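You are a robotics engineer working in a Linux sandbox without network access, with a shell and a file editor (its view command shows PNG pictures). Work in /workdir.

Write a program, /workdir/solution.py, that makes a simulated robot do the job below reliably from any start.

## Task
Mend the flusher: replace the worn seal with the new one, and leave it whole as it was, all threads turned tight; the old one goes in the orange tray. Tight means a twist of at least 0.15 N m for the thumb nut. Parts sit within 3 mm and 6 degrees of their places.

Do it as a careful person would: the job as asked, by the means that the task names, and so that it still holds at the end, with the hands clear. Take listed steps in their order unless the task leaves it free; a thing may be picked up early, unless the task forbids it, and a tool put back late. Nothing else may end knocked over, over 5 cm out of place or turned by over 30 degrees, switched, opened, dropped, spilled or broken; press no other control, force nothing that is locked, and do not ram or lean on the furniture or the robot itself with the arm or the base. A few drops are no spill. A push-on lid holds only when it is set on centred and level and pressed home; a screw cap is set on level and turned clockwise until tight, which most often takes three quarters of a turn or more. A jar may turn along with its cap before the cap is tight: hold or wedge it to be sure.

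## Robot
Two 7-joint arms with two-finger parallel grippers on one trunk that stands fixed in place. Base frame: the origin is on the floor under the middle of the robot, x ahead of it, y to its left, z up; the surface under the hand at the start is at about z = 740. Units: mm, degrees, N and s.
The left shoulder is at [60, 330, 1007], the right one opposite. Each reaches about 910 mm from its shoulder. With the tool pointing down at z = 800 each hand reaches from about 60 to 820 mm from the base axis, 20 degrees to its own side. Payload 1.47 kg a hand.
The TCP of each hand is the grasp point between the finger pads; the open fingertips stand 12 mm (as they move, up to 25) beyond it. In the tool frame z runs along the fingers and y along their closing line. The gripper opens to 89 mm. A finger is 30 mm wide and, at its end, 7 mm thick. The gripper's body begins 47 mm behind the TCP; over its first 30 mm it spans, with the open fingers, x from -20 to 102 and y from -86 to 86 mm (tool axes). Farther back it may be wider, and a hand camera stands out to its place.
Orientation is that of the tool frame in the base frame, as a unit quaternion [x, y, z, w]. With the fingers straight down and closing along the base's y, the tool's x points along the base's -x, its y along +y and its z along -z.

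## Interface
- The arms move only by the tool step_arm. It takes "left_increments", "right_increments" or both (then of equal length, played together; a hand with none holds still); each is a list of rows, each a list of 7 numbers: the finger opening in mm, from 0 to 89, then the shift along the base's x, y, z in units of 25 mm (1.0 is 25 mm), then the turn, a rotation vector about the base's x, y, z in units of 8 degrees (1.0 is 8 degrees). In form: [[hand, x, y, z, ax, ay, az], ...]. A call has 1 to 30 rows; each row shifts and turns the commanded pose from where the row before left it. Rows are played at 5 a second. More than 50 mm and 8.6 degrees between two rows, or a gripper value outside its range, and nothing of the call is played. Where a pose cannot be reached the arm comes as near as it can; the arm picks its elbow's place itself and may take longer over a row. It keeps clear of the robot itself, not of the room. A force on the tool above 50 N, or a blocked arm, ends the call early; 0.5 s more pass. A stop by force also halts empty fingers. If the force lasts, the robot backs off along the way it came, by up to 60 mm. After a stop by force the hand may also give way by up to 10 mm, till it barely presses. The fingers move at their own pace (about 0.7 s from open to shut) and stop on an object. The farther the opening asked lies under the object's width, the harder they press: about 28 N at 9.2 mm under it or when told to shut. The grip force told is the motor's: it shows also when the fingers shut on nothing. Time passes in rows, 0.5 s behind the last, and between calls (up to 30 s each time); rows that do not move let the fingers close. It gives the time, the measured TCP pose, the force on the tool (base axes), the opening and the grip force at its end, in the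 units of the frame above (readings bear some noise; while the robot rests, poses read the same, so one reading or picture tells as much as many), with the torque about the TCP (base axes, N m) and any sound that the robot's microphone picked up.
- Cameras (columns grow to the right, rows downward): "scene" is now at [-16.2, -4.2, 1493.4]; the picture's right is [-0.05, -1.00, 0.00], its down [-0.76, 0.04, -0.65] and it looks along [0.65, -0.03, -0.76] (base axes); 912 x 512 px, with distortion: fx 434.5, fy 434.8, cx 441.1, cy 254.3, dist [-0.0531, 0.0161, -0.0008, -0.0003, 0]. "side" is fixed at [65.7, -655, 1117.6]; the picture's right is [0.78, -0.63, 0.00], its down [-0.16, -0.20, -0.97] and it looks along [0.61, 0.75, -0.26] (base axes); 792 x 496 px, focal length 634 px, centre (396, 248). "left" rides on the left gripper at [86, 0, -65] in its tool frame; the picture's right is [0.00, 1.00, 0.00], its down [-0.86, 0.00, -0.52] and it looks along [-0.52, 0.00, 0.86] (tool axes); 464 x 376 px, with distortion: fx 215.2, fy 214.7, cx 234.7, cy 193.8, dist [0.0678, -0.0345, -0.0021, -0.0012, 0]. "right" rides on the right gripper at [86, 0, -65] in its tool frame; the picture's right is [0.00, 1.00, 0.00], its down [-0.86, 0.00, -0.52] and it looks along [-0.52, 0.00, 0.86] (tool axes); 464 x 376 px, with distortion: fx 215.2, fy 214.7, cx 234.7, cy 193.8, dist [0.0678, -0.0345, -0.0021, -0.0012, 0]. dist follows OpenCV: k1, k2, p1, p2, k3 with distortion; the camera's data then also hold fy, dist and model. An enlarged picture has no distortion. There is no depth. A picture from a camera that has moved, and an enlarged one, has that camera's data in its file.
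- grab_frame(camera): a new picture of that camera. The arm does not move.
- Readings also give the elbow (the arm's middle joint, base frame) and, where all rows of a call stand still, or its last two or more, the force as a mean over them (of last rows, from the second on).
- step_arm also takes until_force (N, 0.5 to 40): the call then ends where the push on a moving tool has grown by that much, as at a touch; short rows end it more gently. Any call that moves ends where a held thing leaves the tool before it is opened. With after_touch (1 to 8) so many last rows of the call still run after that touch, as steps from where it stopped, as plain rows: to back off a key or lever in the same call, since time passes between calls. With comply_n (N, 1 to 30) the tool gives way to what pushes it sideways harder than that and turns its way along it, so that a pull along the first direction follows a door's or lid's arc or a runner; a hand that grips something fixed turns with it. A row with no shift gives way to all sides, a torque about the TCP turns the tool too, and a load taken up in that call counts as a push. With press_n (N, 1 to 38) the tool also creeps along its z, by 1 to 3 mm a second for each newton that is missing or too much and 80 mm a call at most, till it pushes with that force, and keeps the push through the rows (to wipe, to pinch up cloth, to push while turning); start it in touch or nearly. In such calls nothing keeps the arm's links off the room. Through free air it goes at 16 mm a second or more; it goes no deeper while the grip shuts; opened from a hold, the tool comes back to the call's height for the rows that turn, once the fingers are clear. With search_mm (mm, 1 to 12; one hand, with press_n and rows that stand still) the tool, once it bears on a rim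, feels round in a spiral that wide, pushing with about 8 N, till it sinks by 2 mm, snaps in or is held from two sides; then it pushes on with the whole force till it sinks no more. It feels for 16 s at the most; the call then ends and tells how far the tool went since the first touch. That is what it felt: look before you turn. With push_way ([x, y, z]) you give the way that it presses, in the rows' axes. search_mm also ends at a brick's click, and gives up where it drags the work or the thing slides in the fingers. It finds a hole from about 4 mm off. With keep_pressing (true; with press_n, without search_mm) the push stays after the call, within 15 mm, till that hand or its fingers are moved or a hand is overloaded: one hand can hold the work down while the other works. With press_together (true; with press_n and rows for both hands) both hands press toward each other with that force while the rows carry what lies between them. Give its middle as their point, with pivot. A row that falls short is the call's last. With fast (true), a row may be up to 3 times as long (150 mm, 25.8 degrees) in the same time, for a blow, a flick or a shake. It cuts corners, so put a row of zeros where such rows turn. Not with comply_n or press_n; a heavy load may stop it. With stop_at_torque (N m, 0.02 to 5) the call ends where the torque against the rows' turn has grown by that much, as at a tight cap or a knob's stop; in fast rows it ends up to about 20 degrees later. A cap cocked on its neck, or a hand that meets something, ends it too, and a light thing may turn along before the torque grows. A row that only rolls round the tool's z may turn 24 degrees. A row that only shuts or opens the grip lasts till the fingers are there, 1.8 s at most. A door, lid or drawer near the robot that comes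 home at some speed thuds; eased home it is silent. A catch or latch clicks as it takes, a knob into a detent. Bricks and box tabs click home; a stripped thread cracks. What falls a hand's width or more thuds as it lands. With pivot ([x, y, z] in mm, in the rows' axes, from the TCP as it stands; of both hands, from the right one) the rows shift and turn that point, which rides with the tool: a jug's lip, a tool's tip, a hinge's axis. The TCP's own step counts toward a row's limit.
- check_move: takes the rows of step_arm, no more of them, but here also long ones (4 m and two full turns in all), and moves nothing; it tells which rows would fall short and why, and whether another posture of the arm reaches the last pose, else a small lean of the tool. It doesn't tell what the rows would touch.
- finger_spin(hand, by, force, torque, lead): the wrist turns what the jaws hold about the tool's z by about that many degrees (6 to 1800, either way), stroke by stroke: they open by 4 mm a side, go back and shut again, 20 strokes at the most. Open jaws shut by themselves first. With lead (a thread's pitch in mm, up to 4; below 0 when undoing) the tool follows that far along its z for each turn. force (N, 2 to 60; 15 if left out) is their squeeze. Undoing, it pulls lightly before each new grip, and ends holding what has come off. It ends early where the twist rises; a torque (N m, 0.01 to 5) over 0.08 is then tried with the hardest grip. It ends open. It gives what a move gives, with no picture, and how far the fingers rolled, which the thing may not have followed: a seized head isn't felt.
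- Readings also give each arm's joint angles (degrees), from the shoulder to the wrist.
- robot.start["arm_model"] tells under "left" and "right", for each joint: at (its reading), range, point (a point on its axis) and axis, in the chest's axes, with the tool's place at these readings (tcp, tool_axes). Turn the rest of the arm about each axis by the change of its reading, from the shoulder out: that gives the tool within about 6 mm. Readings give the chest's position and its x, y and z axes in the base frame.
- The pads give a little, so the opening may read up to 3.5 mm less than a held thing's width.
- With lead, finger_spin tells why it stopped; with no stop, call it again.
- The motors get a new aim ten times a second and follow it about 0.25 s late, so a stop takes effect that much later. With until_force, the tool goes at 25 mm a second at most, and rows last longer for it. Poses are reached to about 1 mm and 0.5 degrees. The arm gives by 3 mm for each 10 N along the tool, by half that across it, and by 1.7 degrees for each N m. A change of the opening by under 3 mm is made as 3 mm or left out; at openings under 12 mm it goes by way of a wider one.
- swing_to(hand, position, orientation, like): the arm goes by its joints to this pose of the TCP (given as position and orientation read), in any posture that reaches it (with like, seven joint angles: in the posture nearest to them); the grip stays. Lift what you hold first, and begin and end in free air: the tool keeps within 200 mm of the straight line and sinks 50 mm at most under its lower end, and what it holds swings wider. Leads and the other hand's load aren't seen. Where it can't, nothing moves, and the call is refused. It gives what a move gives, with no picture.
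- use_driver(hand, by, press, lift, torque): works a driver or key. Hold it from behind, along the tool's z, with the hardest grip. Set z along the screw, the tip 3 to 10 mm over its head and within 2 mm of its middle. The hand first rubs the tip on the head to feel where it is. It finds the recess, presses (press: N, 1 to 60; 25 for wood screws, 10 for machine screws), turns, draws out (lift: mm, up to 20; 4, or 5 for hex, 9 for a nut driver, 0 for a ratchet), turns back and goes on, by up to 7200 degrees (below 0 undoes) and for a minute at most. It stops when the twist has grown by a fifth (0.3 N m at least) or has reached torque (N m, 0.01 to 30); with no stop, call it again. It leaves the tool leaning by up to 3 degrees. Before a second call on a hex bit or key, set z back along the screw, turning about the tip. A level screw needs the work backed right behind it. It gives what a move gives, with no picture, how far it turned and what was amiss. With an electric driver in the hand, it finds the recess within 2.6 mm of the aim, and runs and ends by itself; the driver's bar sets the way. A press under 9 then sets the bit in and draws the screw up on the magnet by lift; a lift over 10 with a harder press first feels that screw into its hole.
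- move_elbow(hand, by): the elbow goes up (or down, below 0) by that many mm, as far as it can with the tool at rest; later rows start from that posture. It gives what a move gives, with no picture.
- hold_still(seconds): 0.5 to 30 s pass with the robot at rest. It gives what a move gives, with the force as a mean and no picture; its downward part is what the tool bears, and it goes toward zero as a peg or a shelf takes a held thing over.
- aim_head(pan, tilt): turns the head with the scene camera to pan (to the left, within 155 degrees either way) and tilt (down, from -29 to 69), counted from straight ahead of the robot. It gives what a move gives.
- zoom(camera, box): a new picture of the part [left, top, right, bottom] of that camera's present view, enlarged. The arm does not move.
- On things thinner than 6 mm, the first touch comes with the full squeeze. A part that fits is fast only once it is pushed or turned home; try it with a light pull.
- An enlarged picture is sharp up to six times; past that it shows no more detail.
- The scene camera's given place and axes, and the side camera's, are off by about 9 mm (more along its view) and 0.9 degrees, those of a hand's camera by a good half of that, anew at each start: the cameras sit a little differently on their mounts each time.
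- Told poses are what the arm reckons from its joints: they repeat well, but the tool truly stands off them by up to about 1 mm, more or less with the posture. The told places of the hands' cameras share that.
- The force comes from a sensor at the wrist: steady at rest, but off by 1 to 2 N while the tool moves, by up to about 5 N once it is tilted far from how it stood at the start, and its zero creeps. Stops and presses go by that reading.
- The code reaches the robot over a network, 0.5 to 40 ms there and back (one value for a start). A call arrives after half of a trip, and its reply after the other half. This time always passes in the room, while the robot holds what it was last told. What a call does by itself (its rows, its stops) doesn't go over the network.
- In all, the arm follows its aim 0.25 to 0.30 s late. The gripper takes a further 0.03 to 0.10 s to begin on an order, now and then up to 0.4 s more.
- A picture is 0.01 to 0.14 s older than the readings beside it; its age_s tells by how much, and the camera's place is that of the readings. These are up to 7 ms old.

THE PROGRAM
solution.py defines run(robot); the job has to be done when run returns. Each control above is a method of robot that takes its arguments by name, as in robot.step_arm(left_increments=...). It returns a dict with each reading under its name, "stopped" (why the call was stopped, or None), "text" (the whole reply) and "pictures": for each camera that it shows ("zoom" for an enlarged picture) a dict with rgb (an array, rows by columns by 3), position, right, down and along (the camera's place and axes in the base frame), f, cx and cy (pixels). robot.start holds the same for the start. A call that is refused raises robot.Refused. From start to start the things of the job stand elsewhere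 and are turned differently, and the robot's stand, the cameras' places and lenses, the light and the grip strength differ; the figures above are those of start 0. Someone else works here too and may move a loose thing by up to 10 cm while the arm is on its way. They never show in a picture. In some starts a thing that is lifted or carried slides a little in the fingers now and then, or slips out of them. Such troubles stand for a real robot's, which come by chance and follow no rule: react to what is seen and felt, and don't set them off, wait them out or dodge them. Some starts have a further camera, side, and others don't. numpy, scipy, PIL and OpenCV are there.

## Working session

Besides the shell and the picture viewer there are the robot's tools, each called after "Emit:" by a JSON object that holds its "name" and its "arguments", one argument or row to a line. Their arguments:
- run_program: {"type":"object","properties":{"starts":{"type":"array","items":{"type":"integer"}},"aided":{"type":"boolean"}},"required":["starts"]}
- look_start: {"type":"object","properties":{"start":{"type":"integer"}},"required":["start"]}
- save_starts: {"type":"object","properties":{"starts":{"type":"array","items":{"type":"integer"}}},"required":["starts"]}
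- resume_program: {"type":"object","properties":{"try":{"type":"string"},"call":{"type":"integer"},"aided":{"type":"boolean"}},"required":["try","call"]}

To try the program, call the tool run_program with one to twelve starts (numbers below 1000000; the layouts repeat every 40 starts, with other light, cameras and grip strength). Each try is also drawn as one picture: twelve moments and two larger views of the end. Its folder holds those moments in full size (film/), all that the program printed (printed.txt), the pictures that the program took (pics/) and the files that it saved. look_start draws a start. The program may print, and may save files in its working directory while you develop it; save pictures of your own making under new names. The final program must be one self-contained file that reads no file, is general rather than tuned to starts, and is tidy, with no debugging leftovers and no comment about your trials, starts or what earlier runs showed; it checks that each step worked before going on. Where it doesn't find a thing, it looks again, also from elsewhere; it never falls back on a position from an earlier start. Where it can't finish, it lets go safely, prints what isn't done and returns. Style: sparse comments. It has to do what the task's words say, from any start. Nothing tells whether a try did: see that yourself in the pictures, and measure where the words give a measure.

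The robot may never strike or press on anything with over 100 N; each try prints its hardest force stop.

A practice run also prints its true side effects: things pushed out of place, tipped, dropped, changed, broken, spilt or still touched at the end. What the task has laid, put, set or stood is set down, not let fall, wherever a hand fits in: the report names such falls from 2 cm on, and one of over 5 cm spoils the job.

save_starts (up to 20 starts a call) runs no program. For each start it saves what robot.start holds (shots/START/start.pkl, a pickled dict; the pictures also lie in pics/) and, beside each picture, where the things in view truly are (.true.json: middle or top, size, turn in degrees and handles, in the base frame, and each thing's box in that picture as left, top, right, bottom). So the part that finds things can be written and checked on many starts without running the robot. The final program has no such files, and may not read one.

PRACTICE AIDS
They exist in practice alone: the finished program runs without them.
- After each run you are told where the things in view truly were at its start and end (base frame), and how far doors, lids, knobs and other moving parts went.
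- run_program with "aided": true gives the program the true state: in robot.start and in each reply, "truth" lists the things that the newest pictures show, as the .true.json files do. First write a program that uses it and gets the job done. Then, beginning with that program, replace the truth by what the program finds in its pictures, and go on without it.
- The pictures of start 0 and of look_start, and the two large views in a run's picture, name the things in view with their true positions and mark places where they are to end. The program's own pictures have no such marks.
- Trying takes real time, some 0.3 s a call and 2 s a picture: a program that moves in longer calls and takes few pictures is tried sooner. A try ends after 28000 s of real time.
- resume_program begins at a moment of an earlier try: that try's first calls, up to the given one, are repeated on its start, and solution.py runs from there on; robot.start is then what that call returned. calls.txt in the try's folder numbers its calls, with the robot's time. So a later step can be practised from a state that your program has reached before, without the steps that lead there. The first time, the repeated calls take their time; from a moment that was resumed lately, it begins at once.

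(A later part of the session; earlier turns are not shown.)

```bash
cd /workdir; sed -n 900,1290p solution.py
```

```text
        return self.stack == self.wanted[:len(self.stack)]

    def loose(self):
        held = [arm.part for arm in self.arms]
        return [p for p in self.parts if p not in self.stack and p not in held]

    def discarded(self):
        return self.worn in self.loose() and self.worn.base is not None and apart(self.worn.base, self.tray) < 38

    def trays_at(self, place, reach):
        return [name for name, middle in (("tray", self.tray), ("spares", self.spares)) if apart(middle, place) < reach]

    def things(self, but=()):
        points = [self.leaflet] + [skin(p.shape, p.base, p.axis) for p in self.loose()
                                   if p not in but and p.base is not None]
        if "flusher" not in but:
            points.append(skin(self.built(), self.flusher))
        for name, place in (("tray", self.tray), ("spares", self.spares)):
            if name not in but:
                points.append(skin(TRAY, at(place, TABLE), gap=12.0))
        return points

    def room(self, arm, but=(), opening=None, others_pose=None):
        balls = self.other(arm).balls(others_pose or self.aside(self.other(arm)), 89)
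        ways = unit(grid(*[[-1, 0, 1]] * 3))
        points = self.things(but) + [(balls[:, None, :3] + balls[:, None, 3:] * ways).reshape(-1, 3)]
        return Room(arm, points, opening, arm.part and arm.part not in but)

    # ------------------------------------------------------------ getting about

    def route(self, arm, goal):
        return self.room(arm, others_pose=self.other(arm).told).path(arm.aim, goal)

    def travel(self, arm, goal):
        """Through free air, and by feel wherever it goes down among the things on the table."""
        self.give_way(self.other(arm))
        moves_on = apart(arm.aim.place, goal.place) > 100 or angle(arm.aim, goal) > 15
        if not arm.part and (arm.fell_short or (arm.twisted() and moves_on)):
            self.give_way(arm)
        path = self.route(arm, goal)
        if path is None:
            raise Trouble(f"the {arm.side} arm has no clear path")
        for pose in path:
            if pose.place[2] > min(arm.aim.place[2] - 15, TABLE + 130):
                arm.move(pose, 28.0 if arm.part else 42.0)
            elif not arm.feel(pose, 7):
                self.bad_spots.append(at(pose.place, TABLE)[None])
                arm.feel(raised(arm.aim, 30), 7)
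                raise Trouble("something is in the hand's way")
            arm.lift_elbow()

    def aside(self, arm):
        place = arm.shoulder + [270, np.sign(arm.shoulder[1]) * 120, 125]
        return Pose(place, tool(arm.heading(place)))

    def give_way(self, arm):
        """To the side. An arm that is wound up gets as high by any way that its joints allow, and swings round."""
        goal = self.aside(arm)
        if np.linalg.norm(arm.aim.place - goal.place) > 20:
            high = at(arm.aim.place, goal.place[2])
            ends = [goal] + [Pose(high, tool(heading, tilt)) for tilt in (25, 50, 75)
                             for heading in (heading_of(arm.aim), arm.heading(high))]
            path = next(filter(arm.can_follow, (self.route(arm, end) for end in ends)), None)
            if path is None:
                raise Trouble(f"the {arm.side} arm has no clear path")
            for pose in path:
                arm.move(pose)
        wound = arm.fell_short or np.abs(arm.joints - arm.easy_posture(goal)).max() > 60
        if not arm.part and (wound or apart(arm.aim.place, goal.place) > 20):
            arm.swing(goal)

    def withdraw(self, arm):
        """Straight up, till the fingers are above what stands close by."""
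        points = np.vstack(self.things())
        close = points[np.linalg.norm((points - arm.aim.place)[:, :2], axis=1) < 50]
        rise = close[:, 2].max(initial=TABLE + 15) + 40 - arm.aim.place[2]
        if rise > 0 and not any(arm.feel(goal, 8) for goal in [raised(arm.aim, rise)] * 2):
            raise Trouble("the hand is caught")

    def vantage(self, arm, point, swing=0.0):
        """A free pose at the point or above it, from which the camera sees what lies below."""
        room = self.room(arm)
        poses = (Pose(point + z * UP, tool(arm.heading(point), tilt) @ turn([0, 0, swing]))
                 for z in (0, 70, 140) for tilt in (0, 10, 20, 32))
        return next((pose for pose in poses if room.clearance(pose) > 8), None)

    # ------------------------------------------------------------ finding things

    def survey(self):
        """Finds the things of the job, the leaflet and the free table with the head's camera."""
        for arm in sorted(self.arms, key=lambda arm: -abs(arm.told.place[1])):
            goal = self.aside(arm)
            if arm.aim.place[2] < goal.place[2] - 10:
                arm.play(Pose(at(arm.aim.place, goal.place[2]), arm.aim.axes), 40.0)
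            arm.swing(goal)
        flusher = seal = tray = board = table = None
        for pan, tilt in ((0, 48), (15, 42), (-15, 42), (30, 55), (-30, 55)):
            self.robot.aim_head(pan=pan, tilt=tilt)
            view = View(self.robot.grab_frame(camera="scene")["pictures"]["scene"])
            if flusher is None:
                flusher = next((at(p, TABLE) for p in patches(view, "blue", TABLE + 80, 4300) if self.untried(p)), None)
            if seal is None:
                seal = next((p - 4 * UP for p in patches(view, "red", TABLE + 18, 1550)), None)
            if tray is None:
                trays = (tray_in(view, p, 30) for p in patches(view, "orange", TABLE + 15, 15000))
                tray = next((place for place, whole in trays if whole), None)
            if flusher is not None:
                board = board or leaflet_in(view, flusher)
                table = table or bare_table(view, flusher)
            if board and seal is not None and tray is not None:
                break
        for name, place in (("flusher", flusher), ("new seal", seal), ("orange tray", tray)):
            if place is None:
                raise Trouble(f"the {name} can't be found")
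        self.note_places(flusher, seal, tray, table, board)

    def note_places(self, flusher, seal, tray, table, board):
        self.flusher, self.new.base, self.spares, self.tray, self.table = flusher, seal, seal, tray, table
        if board:
            share, y = grid(np.linspace(0, 1, 26), np.linspace(-225, 225, 36)).T
            sheets = [np.column_stack([x + 152 * share, y, z * share]) for x, z in ((-8, 272), (45, 0))]
            self.leaflet = board[0] + np.vstack(sheets) @ turn(board[1] * UP).T
        self.arm = min(self.arms, key=lambda arm: max(apart(arm.shoulder, p) for p in (flusher, seal)))

    def untried(self, place):
        return sum(apart(place, p) < 20 for p in self.false_finds) < 2

    def calibrate(self, arm, shape, guess, axis=UP):
        """Works out how the camera sits on the hand from several views of one thing; gives that thing's place."""
        arm.grip(89)
        views, places = [], []
        for swing, height, radius in ((0, 80, 50), (50, 35, 16), (-50, 35, 16), (0, 35, 16), (25, 60, 16)):
            points = skin(shape, guess, axis)
            pose = self.vantage(arm, at(guess, points[:, 2].max() + height), swing)
            if pose is None or len(views) == 4:
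                continue
            self.travel(arm, pose)
            for reach in (radius, 130):
                view = arm.look(around(points[(points - guess) @ axis > shape.brim - 35], reach))
                fits = search(view, shape, guess, reach, 14, axis)
                if fits and fits[0].score > SURE:
                    if apart(fits[0].base, guess) > 25:
                        views, places = [], []
                    views.append(view)
                    places.append(fits[0].base)
                    guess = at(fits[0].base, guess[2])
                    break
        if len(views) >= 3:
            rows = np.vstack([np.hstack([np.eye(3)[:, :2], -view.axes]) for view in views])
            solved = np.linalg.lstsq(rows, (np.array(places) - guess).ravel(), rcond=None)[0]
            mount = arm.mount + np.append(solved[2:], np.zeros(3))
            fit = refine(views, shape, guess + at(solved, 0), axis, mount=mount, loose=1.0,
                         reaches=(7, 6, 5, 4, 3, 2, 1.5, 1.5))
            if fit.score > SURE:
                arm.mount, arm.calibrated = fit.mount, True
                return fit.base
        return guess if views else None

    def meet_flusher(self, arm):
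        place = self.calibrate(arm, self.built(), self.flusher)
        if place is not None:
            self.flusher = place
        elif self.arm.calibrated:
            self.seek_flusher()
        else:
            self.false_finds.append(self.flusher)
            self.give_way(arm)
            self.arm = None
            raise Trouble("the flusher isn't where it seemed to be")

    def overviews(self, near):
        """Spots on the table, the nearest first, each with a view from above it."""
        places, edge = self.table
        spots = [spot for spot in grid([300.0, 500.0, 700.0], span(600, 200), [TABLE])
                 if np.linalg.norm(places[edge > 0] - spot, axis=1).min() < 100]
        for spot in [at(near, TABLE), *sorted(spots, key=lambda spot: apart(spot, near))]:
            arm = min(self.arms, key=lambda a: max(apart(a.shoulder, spot), 720) + (a is not self.arm))
            if not arm.part:
                arm.opening = 89.0
            pose = self.vantage(arm, spot + (ROD + (110 if arm.part else 50)) * UP)
            if pose is not None:
                self.travel(arm, pose)
                yield spot, arm.look(around(spot[None], 170))

    def flusher_in(self, view, near, radius):
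        """The flusher's place; its last part may be anywhere on the rod."""
        shapes = [self.built()]
        for part in self.stack[-1:]:
            shapes.insert(0, self.built(part).amid(Shape(Drum(part.shape.radius, part.home, ROD + 20))))
        for part in [p for p in self.stack if p.shape.radius > 20][-1:]:
            shapes.append(part.shape.raised(part.rests).amid(self.built(part)))
        for shape in shapes:
            fits = search(view, shape, near, radius)
            if fits and fits[0].score > SURE + 0.06:
                return fits[0].base
        return None

    def sight_flusher(self, arm):
        """Measures the flusher's place from where the hand is; gives the view, or None if it had to be sought."""
        built = self.built()
        frame = Shape(Drum(34, built.brim - 12, built.brim), Drum(8, built.brim, built.height))
        for radius in (4, 25):
            view = arm.look(around(skin(frame, self.flusher), radius))
            place = self.flusher_in(view, self.flusher, radius)
            if place is not None:
                self.flusher = place
                return view
        self.seek_flusher()
        return None

    def seek_flusher(self):
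        for spot, view in self.overviews(self.flusher):
            place = self.flusher_in(view, spot, 150)
            if place is not None:
                self.flusher = place
                return
        raise Trouble("the flusher can't be found")

    def sight_rod(self, arm):
        """The parts have play on the rod, so the aim is taken from its tip."""
        tip = Shape(Drum(4, ROD - 12, ROD, 1.2))
        view = arm.look(around(skin(tip, self.flusher), 4))
        fits = search(view, tip.amid(self.built()), self.flusher, 2.0)
        if fits and fits[0].score > SURE and apart(fits[0].base, self.flusher) < 2.5:
            self.flusher = fits[0].base

    def on_rod(self, view, part):
        """Where the part shows on the rod, if it does."""
        shifts = grid(span(2, 0.7), span(2, 0.7), [0.0])
        starts = []
        for level in part.home + np.append(0, np.arange(1.6, ROD + 3 - part.home, 0.8)):
            shape = part.shape.amid(self.built(part).raised(-level))
            scores = sweep(view, shape, self.flusher + level * UP, UP, shifts, 0.7)
            starts.append((scores.max(), shape, self.flusher + level * UP + shifts[scores.argmax()]))
        home = refine([view], *starts[0][1:], give=(1, 1, 0.1))
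        away = max((refine([view], *start[1:], give=(1, 1, 2)) for start in sorted(starts, key=lambda s: s[0])[-4:]),
                   key=lambda fit: fit.score)
        fit = home if home.score > away.score - 0.1 else away
        shape = part.shape.amid(self.built(part).raised(TABLE - fit.base[2]))
        return fit.base if fit.score > SURE and part.shows(view, shape, fit.base, UP) else None

    def spot_part(self, view, part, near, radius, axes, floors):
        """Looks for the part at rest within radius of near; tells whether it is there, and notes how it lies."""
        others = [self.flusher] + [p.middle(p.base, p.axis) for p in self.loose()
                                   if p is not part and p.base is not None]
        best, least = 0.0, SURE + np.interp(radius, [8, 30, 150], [-0.08, 0, 0.07])
        for axis in axes:
            lying = abs(axis[2]) < 0.7
            for floor in floors[:1] if lying and radius > 50 else floors:
                start = part.resting(at(near, floor), axis)
                for fit in search(view, part.shape, start, radius, axis=axis, tip=5.0 * lying, keep=2):
                    middle = part.middle(fit.base, fit.axis)
                    merit = fit.score * len(view.edges_of(part.shape, fit.base, fit.axis, 1.2)[0]) ** 0.3
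                    if floor < FLOORS[-1] + 2 and bool(self.trays_at(middle, 70)) != (floor > TABLE + 2):
                        merit *= 0.8
                    if (merit > best and fit.score > least and all(apart(middle, p) > 14 for p in others)
                            and (radius < 50 or self.untried(middle))
                            and part.shows(view, part.shape, fit.base, fit.axis)):
                        best, part.base, part.axis = merit, fit.base, fit.axis
        return best > 0

    def sight_part(self, arm, part):
        """Measures a loose part's place from where the hand is."""
        middle = part.middle(part.base, part.axis)
        axes = [part.axis, UP, *part.tumbles()] if part.strayed else [part.axis]
        floors = sorted({round(part.floor()), *FLOORS})
        for radius in (8, 30):
            view = arm.look(around(skin(part.shape, part.base, part.axis), radius))
            if self.spot_part(view, part, middle, radius, axes, floors):
                part.strayed = part.strayed and lean(part.axis) > 20
                if part is self.new and part.floor() > TABLE + 10:
                    self.spares = part.base
                return
        self.false_finds.append(middle)
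        part.lose(middle)
        raise Lost(f"the {part.name} isn't where it was")

    def sight_hold(self, arm):
        """Measures how the part sits in the fingers; tells whether it has slid."""
        part = arm.part
        view = arm.look(around(skin(part.shape, *arm.held()), 9))
        view.load = None
        (place, axes), (base, axis) = arm.told, arm.held()
        shape = SEAL.squeezed(axes, max(arm.width / part.width, 0.932)) if part.shape is SEAL else part.shape
        still = refine([view], shape, base, axis, (1, 1, 0.1), 0.1, reaches=(5, 4, 3, 2, 1.5, 1.5))
        sideways = (still.base - base) @ axes[:, 1]
        shifts = grid(span(13, 0.7), [sideways], np.arange(-13, max(13, part.gripped), 0.7)) @ axes.T
        starts = []
        for tilt in span(30, 5):
            way = turn(tilt * axes[:, 1]) @ axis
            middle = base + part.level * (axis - way)
            scores = sweep(view, shape, middle, way, shifts, 0.7)
            starts.append((scores.max(), middle + shifts[scores.argmax()], way))
        fits = [refine([view], shape, b, way, (3, 3, 3), 3.0) for _, b, way in sorted(starts, key=lambda s: s[0])[-4:]]
        merits = [fit.score * (1 if part.shows(view, part.shape, fit.base, fit.axis) else 0.6) for fit in fits]
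        slid = fits[np.argmax(merits)]
        fit = slid if max(merits) > still.score + (0.22 if part.shape is SEAL else 0.12) else still
        part.checked = fit.score > SURE - 0.1
        if part.checked:
            arm.hold = Hold((fit.base - place) @ axes, fit.axis @ axes)
        return fit is slid

    def seek(self, part):
        """Looks for a part that has slipped or been moved: on the rod, close by, then all over the table."""
        near = part.last_seen
        if apart(near, self.flusher) < 45 and near[2] > TABLE + 30:
            part.rests, part.checked, part.fast = max(ROD + 12 - part.shape.height, part.home), False, False
            self.stack.append(part)
            return
        for spot, view in self.overviews(near):
            ledges = [TABLE + 18] + [TABLE + self.nut.home] * (self.cage in self.stack)
            floors = [*FLOORS, *ledges * (apart(spot, self.flusher) < 150)]
            if any(self.spot_part(view, part, spot, 150, axes, floors) for axes in ([UP], part.tumbles())):
                return
        self.false_finds = []
        raise Trouble(f"the {part.name} can't be found")

    # ------------------------------------------------------------ at the flusher

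    def over_flusher(self, arm, holds, part, rises, hover, back=0.0):
        """Brings the hand over the flusher and sights it; gives the view and the pose for the part at height 0."""
        for _ in range(5):
            before = self.flusher
            pose = self.room(arm, ["flusher"], part.width + 16).choose(holds, before, rises)[1]
            if pose is None:
                raise Trouble("the flusher is out of reach")
            if not arm.part:
                arm.opening = part.width + 16
            self.travel(arm, Pose(pose.place + hover * UP - back * unit(at(pose.axes[:, 0], 0)), pose.axes))
            view = self.sight_flusher(arm)
            if view and apart(before, self.flusher) < 4:
                if self.cap not in self.stack:
                    self.sight_rod(arm)
                return view, Pose(pose.place + self.flusher - before, pose.axes)
        raise Trouble("the flusher doesn't hold still")

    def over_part(self, arm, part):
        """Opens the hand over the uppermost part on the rod and measures where that sits."""
        hover = self.built().height + 18 - part.level + part.bite
        view, pose = self.over_flusher(arm, part.holds(), part, (min(part.rests, ROD - 20), part.clear), hover)
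        place = self.on_rod(view, part)
        if place is None:
            self.stack.remove(part)
            part.lose(self.flusher)
            raise Lost(f"the {part.name} isn't on the rod")
        level = place[2] - TABLE
        part.rests = part.home if level < part.home + 1.5 else level
        part.offset, part.checked = at(place - self.flusher, 0), True
        return pose

    def reach_down(self, arm, pose, part):
        arm.move(Pose(at(pose.place, arm.aim.place[2]), pose.axes), 20.0)
        if not arm.feel(pose, 6):
            raise Trouble(f"the fingers met something on the way to the {part.name}")

    def close_on(self, arm, part, base, axis=UP):
        arm.grip(part.width - 12)
        arm.part, arm.hold, part.checked = part, part.held_at(arm.told, base, axis), True
        arm.check_hold()

    def slide(self, arm, z, slack, pushes):
        """Moves the held part along the rod till the TCP is at z, giving way sideways each time it rubs."""
        for force, step in pushes:
            if arm.feel(Pose(at(arm.aim.place, z), arm.aim.axes), force, step):
                return True
            arm.play(Pose(arm.aim.place + np.clip(0.4 * at(arm.force - slack, 0), -0.7, 0.7), arm.aim.axes), 1.0)
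        return False

    def take_off(self, arm, part):
        pose = self.over_part(arm, part)
        if self.in_order() and part.rests == part.home:
            return
        if part is self.cap:
            pose = Pose(pose.place + part.offset, pose.axes)
        self.reach_down(arm, raised(pose, part.rests), part)
        part.fast, slack = False, arm.force
        if part is self.nut:
            self.unscrew(pose)
        else:
            self.close_on(arm, part, self.flusher + part.offset + part.rests * UP)
        self.stack.remove(part)
        if part not in (self.cap, self.nut):
            arm.play(pose_for(arm.hold, at(self.flusher, arm.held()[0][2]), heading_of(pose)), 1.0)
        forces = (25, 35) if part is self.cap else (5, 5, 6, 6, 7, 8, 8, 9)
        lifted = self.slide(arm, pose.place[2] + part.clear, slack, [(force, 5.0) for force in forces])
        bears_flusher = lifted and slack[2] - arm.force[2] > 7
        if bears_flusher:
            arm.feel(raised(pose, part.rests), 10)
        if bears_flusher or not lifted:
            self.leave_on_rod(arm)
            raise Trouble(f"the {part.name} sticks on the rod")
```

```bash
cd /workdir; sed -n 1290,1650p solution.py
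```

```text
            raise Trouble(f"the {part.name} sticks on the rod")

    def leave_on_rod(self, arm):
        part = arm.part
        part.rests, part.checked, part.fast = max(arm.held()[0][2] - TABLE, part.home), False, False
        self.stack.append(part)
        arm.let_go(part.width + 16)
        self.withdraw(arm)

    def stroke(self, pose, way, **options):
        """Turns the open hand back, then the nut by one stroke (way 1 is clockwise), about the wrist's middle."""
        arm, nut = self.arm, self.nut
        for swing in (0, way * STROKE / 2):
            arm.move(Pose(pose.place + nut.rests * UP, turn(swing * UP) @ tool(arm.heading(self.flusher))))
        arm.spin(by=way * STROKE, lead=way * PITCH, **options)
        nut.rests = float(np.clip(nut.rests - way * PITCH * STROKE / 360, nut.home, nut.home + THREAD))

    def unscrew(self, pose):
        arm, nut = self.arm, self.nut
        for _ in range(30):
            if nut.rests >= nut.home + THREAD - 0.3 or "come off" in arm.stopped:
                self.close_on(arm, nut, self.flusher + (arm.told.place[2] - pose.place[2]) * UP)
                if arm.feel(raised(arm.aim, 7), 3, 1.4):
                    return
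                arm.let_go(nut.width + 16)
            self.stroke(pose, -1, force=30)
        raise Trouble("the thumb nut doesn't come off")

    def snug(self):
        """The last degrees, pressing down so that the flusher doesn't turn along; gives the twist reached."""
        arm = self.arm
        arm.move(Pose(arm.aim.place, turn(15 * UP) @ tool(arm.heading(self.flusher))))
        slack, twists = arm.torque[2], []
        arm.grip(0)
        arm.play(raised(arm.aim, -3.5), 1.2)
        while len(twists) < 34 and sum(twists[-3:]) < 3 * 2 * TIGHT:
            arm.play(Pose(arm.aim.place, turn(-1.2 * UP) @ arm.aim.axes), 1.0)
            twists.append(arm.torque[2] - slack)
        arm.play(raised(arm.aim, 3.5), 2.0)
        arm.grip(self.nut.width + 16)
        return np.convolve(twists, np.ones(3) / 3).max()

    def tighten(self):
        arm, nut = self.arm, self.nut
        pose = self.over_part(arm, nut)
        self.reach_down(arm, raised(pose, nut.rests), nut)
        twists = [0.0]
        for _ in range(int((nut.rests - nut.home) / PITCH * 360 / STROKE) + 6):
            self.stroke(pose, 1, torque=TIGHT)
            if arm.stopped:
                twists.append(self.snug())
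            if twists[-1] > 1.6 * TIGHT or sum(twist > 1.25 * TIGHT for twist in twists) > 1:
                break
        self.withdraw(arm)
        self.over_part(arm, nut)
        if nut.rests > nut.home + 3.5 or max(twists) < 1.25 * TIGHT:
            raise Trouble("the thumb nut isn't tight")
        nut.rests, nut.fast = nut.home, True
        print(f"The thumb nut is tight at {max(twists):.2f} N m.")

    def thread(self, arm, pose, entry):
        """Lowers the held part past a height at which it has to find a shaft; gives the pose that did it."""
        for hop in HOPS:
            aim = Pose(pose.place + hop, pose.axes)
            arm.feel(raised(aim, entry + 2), 6)
            if arm.feel(raised(aim, entry - 5), 4, 1.2):
                return aim
            level = arm.aim.place[2] - pose.place[2]
            if level < entry - 1.7 and (arm.part is self.cap or arm.feel(raised(aim, entry - 5), 8, 1.2)):
                return aim
            arm.feel(raised(aim, max(level, entry) + 2), 8)
        arm.feel(raised(pose, arm.part.clear), 8)
        raise Trouble(f"the {arm.part.name} doesn't go on")

    def suits(self, arm, part, hold):
        """Whether the part can be put where it belongs when it is held like that."""
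        if part is self.worn:
            return self.over_tray(arm, hold) is not None
        room = self.room(arm, ["flusher"], part.width + 16)
        return (-12 < tilt_of(hold.axis) < max(part.tilts) + 15
                and room.choose([hold], self.flusher, (part.home, ROD + 12))[1] is not None)

    def put_on(self, part):
        arm = self.arm
        end = part.home + THREAD * (part is self.nut)
        for _ in range(3):
            pose = self.over_flusher(arm, [arm.hold], part, (end, ROD + 12), ROD + 12, part.shape.radius + 10)[1]
            if not self.sight_hold(arm):
                break
        if not part.checked:
            raise Trouble(f"the {part.name} can't be made out in the hand")
        pose = pose_for(arm.hold, self.flusher, heading_of(pose))
        arm.move(raised(pose, ROD + 18), 20.0)
        slack = arm.force
        for entry in part.entries:
            pose = self.thread(arm, pose, entry)
        if part is self.cap:
            arm.feel(raised(pose, end - 12), 22, 1.2)
        elif self.slide(arm, pose.place[2] + end + 4, slack, [(5, 5.0), (6, 5.0), (7, 3.0), (9, 2.0), (11, 2.0)]):
            arm.feel(raised(arm.aim, -10), 4, 1.2)
        snapped = part is self.cap and "snap" in arm.text
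        self.leave_on_rod(arm)
        part.fast = snapped

    def press_cap(self):
        """A push with shut fingers, for a cap that wasn't heard to snap on."""
        arm, cap = self.arm, self.cap
        pose = self.over_part(arm, cap)
        pose = raised(Pose(pose.place + cap.offset, pose.axes), cap.gripped)
        arm.grip(0)
        arm.move(raised(pose, cap.rests + 8), 20.0)
        pushed = arm.touch(raised(pose, cap.home - 16), 22)
        self.withdraw(arm)
        self.over_part(arm, cap)
        cap.fast = pushed and cap.rests == cap.home
        if not cap.fast:
            raise Trouble("the rod cap doesn't go home")

    # ------------------------------------------------------------ on the table

    def free_spots(self, arms, wide):
        """Free places on the table, first those with room round them, near the flusher and handy for the arms."""
        places, edge = self.table
        gaps = cKDTree(np.vstack(self.things() + self.bad_spots)[:, :2]).query(places[:, :2])[0]
        cost = np.linalg.norm(places - self.flusher, axis=1) - np.minimum(edge, 110)
        cost -= 2 * np.minimum(gaps, 200 if wide else 90)
        for arm in arms:
            away = np.linalg.norm((places - arm.shoulder)[:, :2], axis=1)
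            cost += 3 * np.abs(away - np.clip(away, *((455, 500) if wide else (330, 600))))
        free = (edge > 38) & (gaps > 55)
        return places[free][np.argsort(cost[free])]

    def park(self, arm, taker):
        """Puts what the arm holds on the table, where the taker can get it and, if need be, right it."""
        part = arm.part
        stance, askew = part.stance(arm.hold)
        self.give_way(self.other(arm))
        room, unfit = self.room(arm, opening=part.width + 16), []
        for place in self.free_spots({arm, taker}, askew or abs(tilt_of(stance.axis) - 10) > 40 or part.shape is SEAL):
            if any(apart(place, p) < 50 for p in unfit):
                continue
            pose = room.choose([stance], place, (0, HOVER))[1]
            if pose is None or room.clearance(pose) < 12:
                continue
            part.put(pose, arm.hold, TABLE)
            grasp = next(self.grasps(taker, part), None)
            if grasp and part.askew_after(grasp) < max(askew, 1) and arm.can_follow(self.route(arm, raised(pose, 35))):
                self.travel(arm, raised(pose, 35))
                self.set_down(arm, place)
                return
            unfit.append(place)
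        if cKDTree(np.vstack(self.things())[:, :2]).query(arm.held()[0][:2])[0] < 45:
            raise Trouble(f"there is no room for the {part.name}")
        self.lower_and_open(arm)
        raise Lost(f"the {part.name} had to be put down where it was")

    def lower_and_open(self, arm):
        part = arm.part
        if part:
            arm.feel(Pose(at(arm.aim.place, TABLE), arm.aim.axes), 4)
            part.lose(arm.held()[0])
            arm.let_go(part.width + 16)

    def set_down(self, arm, place):
        part = arm.part
        self.sight_hold(arm)
        pose = pose_for(part.stance(arm.hold)[0], place, heading_of(arm.aim))
        arm.move(raised(pose, 30), 20.0)
        touched = arm.touch(raised(pose, 13), 4, 5.0) or arm.touch(raised(pose, -14), 3)
        if not touched or arm.aim.place[2] - pose.place[2] > 17:
            self.bad_spots.append(place[None])
            arm.feel(raised(pose, 35), 4)
            raise Trouble(f"there is no flat top under the {part.name}")
        part.put(arm.told, arm.hold, place[2])
        arm.let_go(part.width + 14)
        arm.move(raised(arm.aim, HOVER), 15.0)
        self.sight_part(arm, part)

    def grasps(self, arm, part):
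        """Poses in which the arm can take a loose part, the best first."""
        room = self.room(arm, [part, *self.trays_at(part.base, TRAY.radius)], part.width + 16)
        if lean(part.axis) > 20:
            poses = (pose for pose in part.righting_grasps(arm.heading(part.base))
                     if min(room.clearance(raised(pose, z)) for z in (0, HOVER / 2, HOVER)) > 2)
        else:
            holds = part.holds(part.floor() < TABLE + 8)
            good = [hold for hold in holds if self.suits(arm, part, hold)]
            poses = (room.choose(some, part.base, (0, HOVER))[1] for some in (good, *([hold] for hold in holds)))
        return filter(None, poses)

    def way_to(self, part, arms):
        """The first of the arms that can get to a loose part, and its grasp."""
        return next(((arm, pose) for arm in arms for pose in self.grasps(arm, part)
                     if self.room(arm).path(arm.aim, raised(pose, HOVER)) is not None), (None, None))

    def feel_floor(self, arm, pose, seal):
        """A seal is too flat to be taken by sight alone: the fingertips feel for what it lies on."""
        self.reach_down(arm, raised(pose, 6), seal)
        if not arm.touch(raised(pose, -11), 3):
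            raise Trouble(f"there is no flat top under the {seal.name}")
        tip = arm.told.place + arm.told.axes @ low_corner(tilt_of(UP @ pose.axes), arm.width)
        error = tip[2] - seal.base[2]
        seal.base = seal.base + error * UP
        arm.move(raised(pose, error), 10.0)

    def pick(self, part, arms):
        for _ in range(4):
            before, (arm, pose) = part.base, self.way_to(part, arms)
            if arm is None:
                raise Trouble(f"the {part.name} is out of reach")
            if not arm.calibrated:
                part.base = self.calibrate(arm, part.shape, before, part.axis)
                if part.base is None:
                    part.lose(before)
                return
            arm.opening, axis = part.width + 16, part.axis
            self.travel(arm, raised(pose, HOVER))
            self.sight_part(arm, part)
            if np.linalg.norm(part.base - before) < 4 and axis @ part.axis > 0.998:
                pose = Pose(pose.place + part.base - before, pose.axes)
                if part.shape is SEAL and part.floor() < TABLE + 8:
                    self.feel_floor(arm, pose, part)
                else:
                    self.reach_down(arm, pose, part)
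                self.close_on(arm, part, part.base, part.axis)
                arm.move(raised(arm.aim, 30), 10.0)
                return
        raise Trouble(f"the {part.name} doesn't hold still")

    def over_tray(self, arm, hold):
        room = self.room(arm, ["tray", self.worn], self.worn.width + 14)
        return room.choose([self.worn.stance(hold)[0]], self.tray, (0, 90))[1]

    def by_tray(self):
        return sorted(self.arms, key=lambda arm: apart(arm.shoulder, self.tray))

    def discard(self, arm):
        for _ in range(4):
            before, pose = self.tray, self.over_tray(arm, arm.hold)
            if pose is None or self.room(arm).path(arm.aim, raised(pose, 90)) is None:
                self.park(arm, self.by_tray()[0])
                return
            self.travel(arm, raised(pose, 90))
            place, whole = tray_in(arm.look(), before, 110)
            if place is None:
                places = (tray_in(view, spot, 110)[0] for spot, view in self.overviews(before))
                place = next((place for place in places if place is not None), None)
            if place is None:
                break
            self.tray = place
            if whole and apart(before, place) < 15:
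                self.set_down(arm, place if self.over_tray(arm, arm.hold) else before)
                place, whole = tray_in(arm.look(), before, 110)
                if whole:
                    self.tray = place
                return
        raise Trouble("the orange tray can't be found")

    # ------------------------------------------------------------ the order of work

    def remover(self):
        """The arm to take the worn seal off with: if there is one, that which can also reach the tray."""
        for arm in (self.arm, self.other(self.arm)):
            room = self.room(arm, ["flusher"], self.worn.width + 16)
            hold = room.choose(self.worn.holds(), self.flusher, (self.worn.home, self.worn.clear))[0]
            if hold and self.suits(arm, self.worn, hold):
                return arm
        return self.arm

    def step(self):
        """Does the next thing that is due; tells whether there was one."""
        holder = next((a for a in self.arms if a.part), None)
        missing = [p for p in self.loose() if p.base is None]
        top = self.stack[-1] if self.stack else None
        arm = self.remover() if top is self.worn and not holder else self.arm
        due = self.wanted[len(self.stack)] if self.in_order() and top is not self.cap else None
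        if arm is None:
            self.survey()
        elif not arm.calibrated:
            self.meet_flusher(arm)
        elif holder and holder.fell_short:
            self.park(holder, holder)
        elif holder and holder.part is self.worn:
            self.discard(holder)
        elif holder is arm and arm.part is due and due.checked and self.discarded() and self.suits(arm, due, arm.hold):
            self.put_on(due)
        elif holder:
            self.park(holder, arm)
        elif top and not top.checked:
            self.over_part(arm, top)
        elif missing:
            self.seek(missing[0])
        elif not self.in_order():
            self.take_off(arm, top)
        elif not self.discarded():
            self.pick(self.worn, self.by_tray())
        elif top is self.nut and not top.fast and top.rests < top.home + THREAD + 3:
            self.tighten()
        elif top is self.cap and not top.fast:
            self.press_cap()
        elif top and not top.fast and top.rests != top.home:
            self.take_off(arm, top)
        elif due:
            self.pick(due, [arm, self.other(arm)])
        else:
            return False
        return True

    def work(self):
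        troubles = []
        for _ in range(120):
            try:
                if not self.step():
                    return
            except (Trouble, self.robot.Refused) as trouble:
                troubles.append(str(trouble))
                if troubles.count(str(trouble)) > (5 if isinstance(trouble, Lost) else 2):
                    raise
                print(f"Trying again: {trouble}.")
                for arm in self.arms:
                    if self.arm and not arm.part:
                        self.withdraw(arm)
        raise Trouble("the work doesn't get on")

    def let_go_safely(self, arm):
        if arm.part and apart(arm.held()[0], self.flusher) < 5:
            arm.feel(raised(arm.aim, -ROD), 4)
            self.leave_on_rod(arm)
        elif arm.part:
            self.park(arm, arm)

    def finish(self):
        """Empties the hands and takes them away."""
        for arm in self.arms if self.arm else []:
            for action in (self.let_go_safely, self.lower_and_open, self.withdraw, self.give_way):
                try:
                    action(arm)
                except (Trouble, self.robot.Refused) as trouble:
                    print(f"While clearing the {arm.side} hand: {trouble}.")

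    def undone(self):
        items = [] if self.tray is not None and self.discarded() else ["the worn seal isn't in the orange tray"]
        items += [f"the {p.name} isn't in its place" for p in self.wanted
                  if p not in self.stack or not (p.fast or (p.checked and p.rests == p.home))]
        return items + [f"the {p.name} isn't tight" for p in (self.nut, self.cap) if p in self.stack and not p.fast]


def run(robot):
    job = Job(robot)
    try:
        job.work()
    except Exception as trouble:
        print(f"Stopped: {trouble}.")
    job.finish()
    for item in job.undone():
        print(f"Not done: {item}.")
```

Emit:
{"name": "run_program", "arguments": {
  "starts": [300,301,302,303,304,305,306,307,308,309,310,311]
}}

```text
start 300: the program ran to its end; ended at 964 s after 473 calls; force stops 0; side effects: none; picture: runs/052_start300/film.png
truly, at the start (base frame, mm): valve seat middle [696.0, 130.0, 813.0], turned -56.0 degrees; new seal middle [690.0, 357.0, 757.0], turned -85.0 degrees; valve cage middle [696.0, 130.0, 816.0], turned -56.0 degrees; thumb nut middle [696.0, 130.0, 864.0], turned -56.0 degrees; rod cap middle [696.0, 130.0, 884.0], turned -56.0 degrees; worn seal middle [696.0, 130.0, 793.0], turned -56.0 degrees; orange tray top [647.0, -239.0, 744.0], turned -75.0 degrees
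truly, at the end (base frame, mm): valve seat middle [695.0, 130.0, 813.0], turned -57.0 degrees; new seal middle [695.0, 130.0, 793.0], turned -105.0 degrees; valve cage middle [695.0, 130.0, 816.0], turned -53.0 degrees; thumb nut middle [695.0, 130.0, 864.0], turned -74.0 degrees; rod cap middle [695.0, 130.0, 884.0], turned -35.0 degrees; worn seal middle [648.0, -236.0, 747.0], turned -80.0 degrees; orange tray top [648.0, -239.0, 744.0], turned -75.0 degrees
The thumb nut is tight at 0.36 N m.

start 301: the program ran to its end; ended at 956 s after 460 calls; force stops 0; side effects: none; picture: runs/052_start301/film.png
truly, at the start (base frame, mm): valve seat middle [611.0, 263.0, 813.0], turned -126.0 degrees; new seal middle [641.0, 426.0, 757.0], turned -83.0 degrees; valve cage middle [611.0, 263.0, 816.0], turned -126.0 degrees; thumb nut middle [611.0, 263.0, 864.0], turned -126.0 degrees; rod cap middle [611.0, 263.0, 884.0], turned -126.0 degrees; worn seal middle [611.0, 263.0, 793.0], turned -126.0 degrees; orange tray top [642.0, -152.0, 744.0], turned -114.0 degrees; scrap tray middle [642.0, -152.0, 752.0], turned -114.0 degrees
truly, at the end (base frame, mm): valve seat middle [610.0, 262.0, 813.0], turned -126.0 degrees; new seal middle [610.0, 263.0, 793.0], turned -105.0 degrees; valve cage middle [611.0, 262.0, 816.0], turned -126.0 degrees; thumb nut middle [610.0, 262.0, 864.0], turned -131.0 degrees; rod cap middle [610.0, 262.0, 884.0], turned -123.0 degrees; worn seal middle [643.0, -150.0, 747.0], turned -157.0 degrees; orange tray top [642.0, -152.0, 744.0], turned -114.0 degrees
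The thumb nut is tight at 0.31 N m.

start 302: the program ran to its end; ended at 936 s after 431 calls; force stops 0; side effects: none; picture: runs/052_start302/film.png
truly, at the start (base frame, mm): valve seat middle [707.0, 189.0, 813.0], turned -131.0 degrees; new seal middle [716.0, 432.0, 757.0], turned -89.0 degrees; valve cage middle [707.0, 189.0, 816.0], turned -131.0 degrees; thumb nut middle [707.0, 189.0, 864.0], turned -131.0 degrees; rod cap middle [707.0, 189.0, 884.0], turned -131.0 degrees; worn seal middle [707.0, 189.0, 793.0], turned -131.0 degrees; orange tray top [710.0, -184.0, 744.0], turned -115.0 degrees
truly, at the end (base frame, mm): valve seat middle [707.0, 189.0, 813.0], turned -131.0 degrees; new seal middle [707.0, 188.0, 793.0], turned -91.0 degrees; valve cage middle [706.0, 188.0, 816.0], turned -134.0 degrees; thumb nut middle [706.0, 189.0, 864.0], turned 137.0 degrees; rod cap middle [591.0, 51.0, 749.0], turned -146.0 degrees; worn seal middle [710.0, -182.0, 747.0], turned -156.0 degrees; orange tray top [711.0, -184.0, 744.0], turned -115.0 degrees
truly, parts that move: green mailer left outer wall turns from 90 (shut) to 0 (open) degrees: -0 at the start, -0 to -0 on the way, -0 at the end; green mailer left front ear turns from 90 (shut) to 0 (open) degrees: -0 at the start, -0 to -0 on the way, -0 at the end; green mailer left inner wall turns from 90 (shut) to 0 (open) degrees: 0 at the start, 0 to 0 on the way, 0 at the end; green mailer front wall turns from 90 (shut) to 0 (open) degrees: 0 at the start, 0 to 0 on the way, 0 at the end
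Trying again: the thumb nut isn't in the hand.
Trying again: the thumb nut isn't tight.
Trying again: the thumb nut isn't tight.
Stopped: the thumb nut isn't tight.
Not done: the rod cap isn't in its place.
Not done: the thumb nut isn't tight.

start 303: the program ran to its end; ended at 980 s after 463 calls; force stops 0; side effects: none; picture: runs/052_start303/film.png
truly, at the start (base frame, mm): valve seat middle [580.0, 224.0, 813.0], turned -106.0 degrees; new seal middle [661.0, 351.0, 757.0], turned -112.0 degrees; valve cage middle [580.0, 224.0, 816.0], turned -106.0 degrees; thumb nut middle [580.0, 224.0, 864.0], turned -106.0 degrees; rod cap middle [580.0, 224.0, 884.0], turned -106.0 degrees; worn seal middle [580.0, 224.0, 793.0], turned -106.0 degrees; orange tray top [697.0, -246.0, 744.0], turned -88.0 degrees
truly, at the end (base frame, mm): valve seat middle [580.0, 224.0, 813.0], turned -110.0 degrees; new seal middle [580.0, 224.0, 793.0], turned -110.0 degrees; valve cage middle [580.0, 224.0, 816.0], turned -111.0 degrees; thumb nut middle [580.0, 224.0, 864.0], turned -116.0 degrees; rod cap middle [580.0, 224.0, 884.0], turned -112.0 degrees; worn seal middle [699.0, -244.0, 747.0], turned -137.0 degrees; orange tray top [697.0, -246.0, 744.0], turned -88.0 degrees
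The thumb nut is tight at 0.31 N m.

start 304: the program ran to its end; ended at 943 s after 460 calls; force stops 0; side effects: none; picture: runs/052_start304/film.png
truly, at the start (base frame, mm): valve seat middle [484.0, 371.0, 813.0], turned -115.0 degrees; new seal middle [615.0, 489.0, 757.0], turned -75.0 degrees; valve cage middle [484.0, 371.0, 816.0], turned -115.0 degrees; thumb nut middle [484.0, 371.0, 864.0], turned -115.0 degrees; rod cap middle [484.0, 371.0, 884.0], turned -115.0 degrees; worn seal middle [484.0, 371.0, 793.0], turned -115.0 degrees; orange tray top [627.0, -147.0, 744.0], turned -108.0 degrees; scrap tray middle [627.0, -147.0, 752.0], turned -108.0 degrees; spares tray middle [615.0, 489.0, 749.0], turned -75.0 degrees
truly, at the end (base frame, mm): valve seat middle [484.0, 371.0, 813.0], turned -117.0 degrees; new seal middle [484.0, 371.0, 793.0], turned -152.0 degrees; valve cage middle [485.0, 371.0, 816.0], turned -117.0 degrees; thumb nut middle [484.0, 371.0, 864.0], turned -121.0 degrees; rod cap middle [484.0, 371.0, 884.0], turned -115.0 degrees; worn seal middle [629.0, -143.0, 747.0], turned -159.0 degrees; orange tray top [628.0, -147.0, 744.0], turned -108.0 degrees
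The thumb nut is tight at 0.31 N m.

start 305: the program ran to its end; ended at 984 s after 477 calls; force stops 0; side effects: none; picture: runs/052_start305/film.png
truly, at the start (base frame, mm): valve seat middle [539.0, 123.0, 813.0], turned -110.0 degrees; new seal middle [600.0, 517.0, 757.0], turned -81.0 degrees; valve cage middle [539.0, 123.0, 816.0], turned -110.0 degrees; thumb nut middle [539.0, 123.0, 864.0], turned -110.0 degrees; rod cap middle [539.0, 123.0, 884.0], turned -110.0 degrees; worn seal middle [539.0, 123.0, 793.0], turned -110.0 degrees; orange tray top [593.0, -115.0, 744.0], turned -105.0 degrees; scrap tray middle [593.0, -115.0, 752.0], turned -105.0 degrees
truly, at the end (base frame, mm): valve seat middle [538.0, 123.0, 813.0], turned -113.0 degrees; new seal middle [538.0, 123.0, 793.0], turned -127.0 degrees; valve cage middle [538.0, 123.0, 816.0], turned -113.0 degrees; thumb nut middle [538.0, 123.0, 864.0], turned -116.0 degrees; rod cap middle [538.0, 123.0, 884.0], turned -109.0 degrees; worn seal middle [593.0, -113.0, 747.0], turned -105.0 degrees; orange tray top [593.0, -116.0, 744.0], turned -105.0 degrees
The thumb nut is tight at 0.36 N m.

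start 306: the program ran to its end; ended at 1067 s after 519 calls; force stops 0; side effects: none; picture: runs/052_start306/film.png
truly, at the start (base frame, mm): valve seat middle [546.0, 95.0, 813.0], turned -148.0 degrees; new seal middle [805.0, 454.0, 757.0], turned -95.0 degrees; valve cage middle [546.0, 95.0, 816.0], turned -148.0 degrees; thumb nut middle [546.0, 95.0, 864.0], turned -148.0 degrees; rod cap middle [546.0, 95.0, 884.0], turned -148.0 degrees; worn seal middle [546.0, 95.0, 793.0], turned -148.0 degrees; orange tray top [728.0, -170.0, 744.0], turned -71.0 degrees
truly, at the end (base frame, mm): valve seat middle [545.0, 95.0, 813.0], turned -150.0 degrees; new seal middle [545.0, 95.0, 793.0], turned -133.0 degrees; valve cage middle [545.0, 95.0, 816.0], turned -150.0 degrees; thumb nut middle [545.0, 95.0, 864.0], turned -155.0 degrees; rod cap middle [545.0, 95.0, 884.0], turned -151.0 degrees; worn seal middle [729.0, -171.0, 747.0], turned -175.0 degrees; orange tray top [728.0, -170.0, 744.0], turned -71.0 degrees
The thumb nut is tight at 0.34 N m.
Trying again: the rod cap isn't in the hand.

start 307: the program ran to its end; ended at 1003 s after 465 calls; force stops 0; side effects: none; picture: runs/052_start307/film.png
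truly, at the start (base frame, mm): valve seat middle [676.0, 93.0, 813.0], turned -130.0 degrees; new seal middle [778.0, 331.0, 757.0], turned -97.0 degrees; valve cage middle [676.0, 93.0, 816.0], turned -130.0 degrees; thumb nut middle [676.0, 93.0, 864.0], turned -130.0 degrees; rod cap middle [676.0, 93.0, 884.0], turned -130.0 degrees; worn seal middle [676.0, 93.0, 793.0], turned -130.0 degrees; orange tray top [757.0, -232.0, 744.0], turned -68.0 degrees
truly, at the end (base frame, mm): valve seat middle [676.0, 93.0, 813.0], turned -130.0 degrees; new seal middle [676.0, 93.0, 793.0], turned -119.0 degrees; valve cage middle [676.0, 93.0, 816.0], turned -128.0 degrees; thumb nut middle [676.0, 93.0, 864.0], turned -131.0 degrees; rod cap middle [676.0, 93.0, 884.0], turned -129.0 degrees; worn seal middle [758.0, -230.0, 747.0], turned -156.0 degrees; orange tray top [758.0, -232.0, 744.0], turned -68.0 degrees
The thumb nut is tight at 0.31 N m.

start 308: the program ran to its end; ended at 966 s after 464 calls; force stops 0; side effects: none; picture: runs/052_start308/film.png
truly, at the start (base frame, mm): valve seat middle [648.0, 140.0, 813.0], turned -59.0 degrees; new seal middle [729.0, 420.0, 757.0], turned -101.0 degrees; valve cage middle [648.0, 140.0, 816.0], turned -59.0 degrees; thumb nut middle [648.0, 140.0, 864.0], turned -59.0 degrees; rod cap middle [648.0, 140.0, 884.0], turned -59.0 degrees; worn seal middle [648.0, 140.0, 793.0], turned -59.0 degrees; orange tray top [695.0, -180.0, 744.0], turned -56.0 degrees
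truly, at the end (base frame, mm): valve seat middle [648.0, 139.0, 813.0], turned -61.0 degrees; new seal middle [648.0, 139.0, 793.0], turned -129.0 degrees; valve cage middle [648.0, 139.0, 816.0], turned -60.0 degrees; thumb nut middle [648.0, 139.0, 864.0], turned -68.0 degrees; rod cap middle [648.0, 139.0, 884.0], turned -56.0 degrees; worn seal middle [696.0, -176.0, 747.0], turned -77.0 degrees; orange tray top [695.0, -180.0, 744.0], turned -56.0 degrees
The thumb nut is tight at 0.31 N m.

start 309: the program ran to its end; ended at 939 s after 432 calls; force stops 0; side effects: none; picture: runs/052_start309/film.png
truly, at the start (base frame, mm): valve seat middle [720.0, 193.0, 813.0], turned -115.0 degrees; new seal middle [732.0, 377.0, 757.0], turned -96.0 degrees; lift tube middle [720.0, 193.0, 823.0], turned -115.0 degrees; valve cage middle [720.0, 193.0, 816.0], turned -115.0 degrees; thumb nut middle [720.0, 193.0, 864.0], turned -115.0 degrees; rod cap middle [720.0, 193.0, 884.0], turned -115.0 degrees; worn seal middle [720.0, 193.0, 793.0], turned -115.0 degrees; orange tray top [644.0, -188.0, 744.0], turned -92.0 degrees
truly, at the end (base frame, mm): valve seat middle [720.0, 193.0, 813.0], turned -116.0 degrees; new seal middle [721.0, 193.0, 793.0], turned -92.0 degrees; lift tube middle [721.0, 193.0, 823.0], turned -117.0 degrees; valve cage middle [721.0, 193.0, 816.0], turned -113.0 degrees; thumb nut middle [720.0, 193.0, 864.0], turned -146.0 degrees; rod cap middle [720.0, 193.0, 884.0], turned -117.0 degrees; worn seal middle [645.0, -185.0, 747.0], turned -148.0 degrees; orange tray top [644.0, -188.0, 744.0], turned -92.0 degrees
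Trying again: the thumb nut isn't in the hand.
Trying again: the float isn't in the hand.
The thumb nut is tight at 0.30 N m.

start 310: the program ran to its end; ended at 931 s after 450 calls; force stops 0; side effects: none; picture: runs/052_start310/film.png
truly, at the start (base frame, mm): valve seat middle [569.0, 357.0, 813.0], turned -136.0 degrees; new seal middle [668.0, 502.0, 757.0], turned -109.0 degrees; valve cage middle [569.0, 357.0, 816.0], turned -136.0 degrees; thumb nut middle [569.0, 357.0, 864.0], turned -136.0 degrees; rod cap middle [569.0, 357.0, 884.0], turned -136.0 degrees; worn seal middle [569.0, 357.0, 793.0], turned -136.0 degrees; orange tray top [679.0, -75.0, 744.0], turned -79.0 degrees
truly, at the end (base frame, mm): valve seat middle [568.0, 357.0, 813.0], turned -136.0 degrees; new seal middle [569.0, 357.0, 793.0], turned -82.0 degrees; valve cage middle [568.0, 357.0, 816.0], turned -137.0 degrees; thumb nut middle [568.0, 357.0, 864.0], turned -149.0 degrees; rod cap middle [568.0, 357.0, 884.0], turned -139.0 degrees; worn seal middle [680.0, -73.0, 747.0], turned -174.0 degrees; orange tray top [679.0, -75.0, 744.0], turned -79.0 degrees
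The thumb nut is tight at 0.30 N m.

start 311: the program ran to its end; ended at 947 s after 454 calls; force stops 0; side effects: none; picture: runs/052_start311/film.png
truly, at the start (base frame, mm): valve seat middle [577.0, 234.0, 813.0], turned -132.0 degrees; new seal middle [619.0, 457.0, 757.0], turned -89.0 degrees; valve cage middle [577.0, 234.0, 816.0], turned -132.0 degrees; thumb nut middle [577.0, 234.0, 864.0], turned -132.0 degrees; rod cap middle [577.0, 234.0, 884.0], turned -132.0 degrees; worn seal middle [577.0, 234.0, 793.0], turned -132.0 degrees; orange tray top [636.0, -116.0, 744.0], turned -57.0 degrees; scrap tray middle [636.0, -116.0, 752.0], turned -57.0 degrees; spares tray middle [619.0, 457.0, 749.0], turned -89.0 degrees; flusher leaflet middle [868.0, 100.0, 873.0], turned -97.0 degrees
truly, at the end (base frame, mm): valve seat middle [576.0, 234.0, 813.0], turned -132.0 degrees; new seal middle [577.0, 235.0, 793.0], turned -120.0 degrees; valve cage middle [576.0, 234.0, 816.0], turned -132.0 degrees; thumb nut middle [576.0, 234.0, 864.0], turned -133.0 degrees; rod cap middle [576.0, 234.0, 884.0], turned -131.0 degrees; worn seal middle [637.0, -114.0, 747.0], turned -157.0 degrees; orange tray top [636.0, -116.0, 744.0], turned -57.0 degrees
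truly, parts that move: green mailer left front ear turns from 90 (shut) to 0 (open) degrees: -0 at the start, -0 to -0 on the way, -0 at the end; green mailer front wall turns from 90 (shut) to 0 (open) degrees: 0 at the start, 0 to 0 on the way, 0 at the end
Trying again: the thumb nut isn't in the hand.
The thumb nut is tight at 0.32 N m.
```

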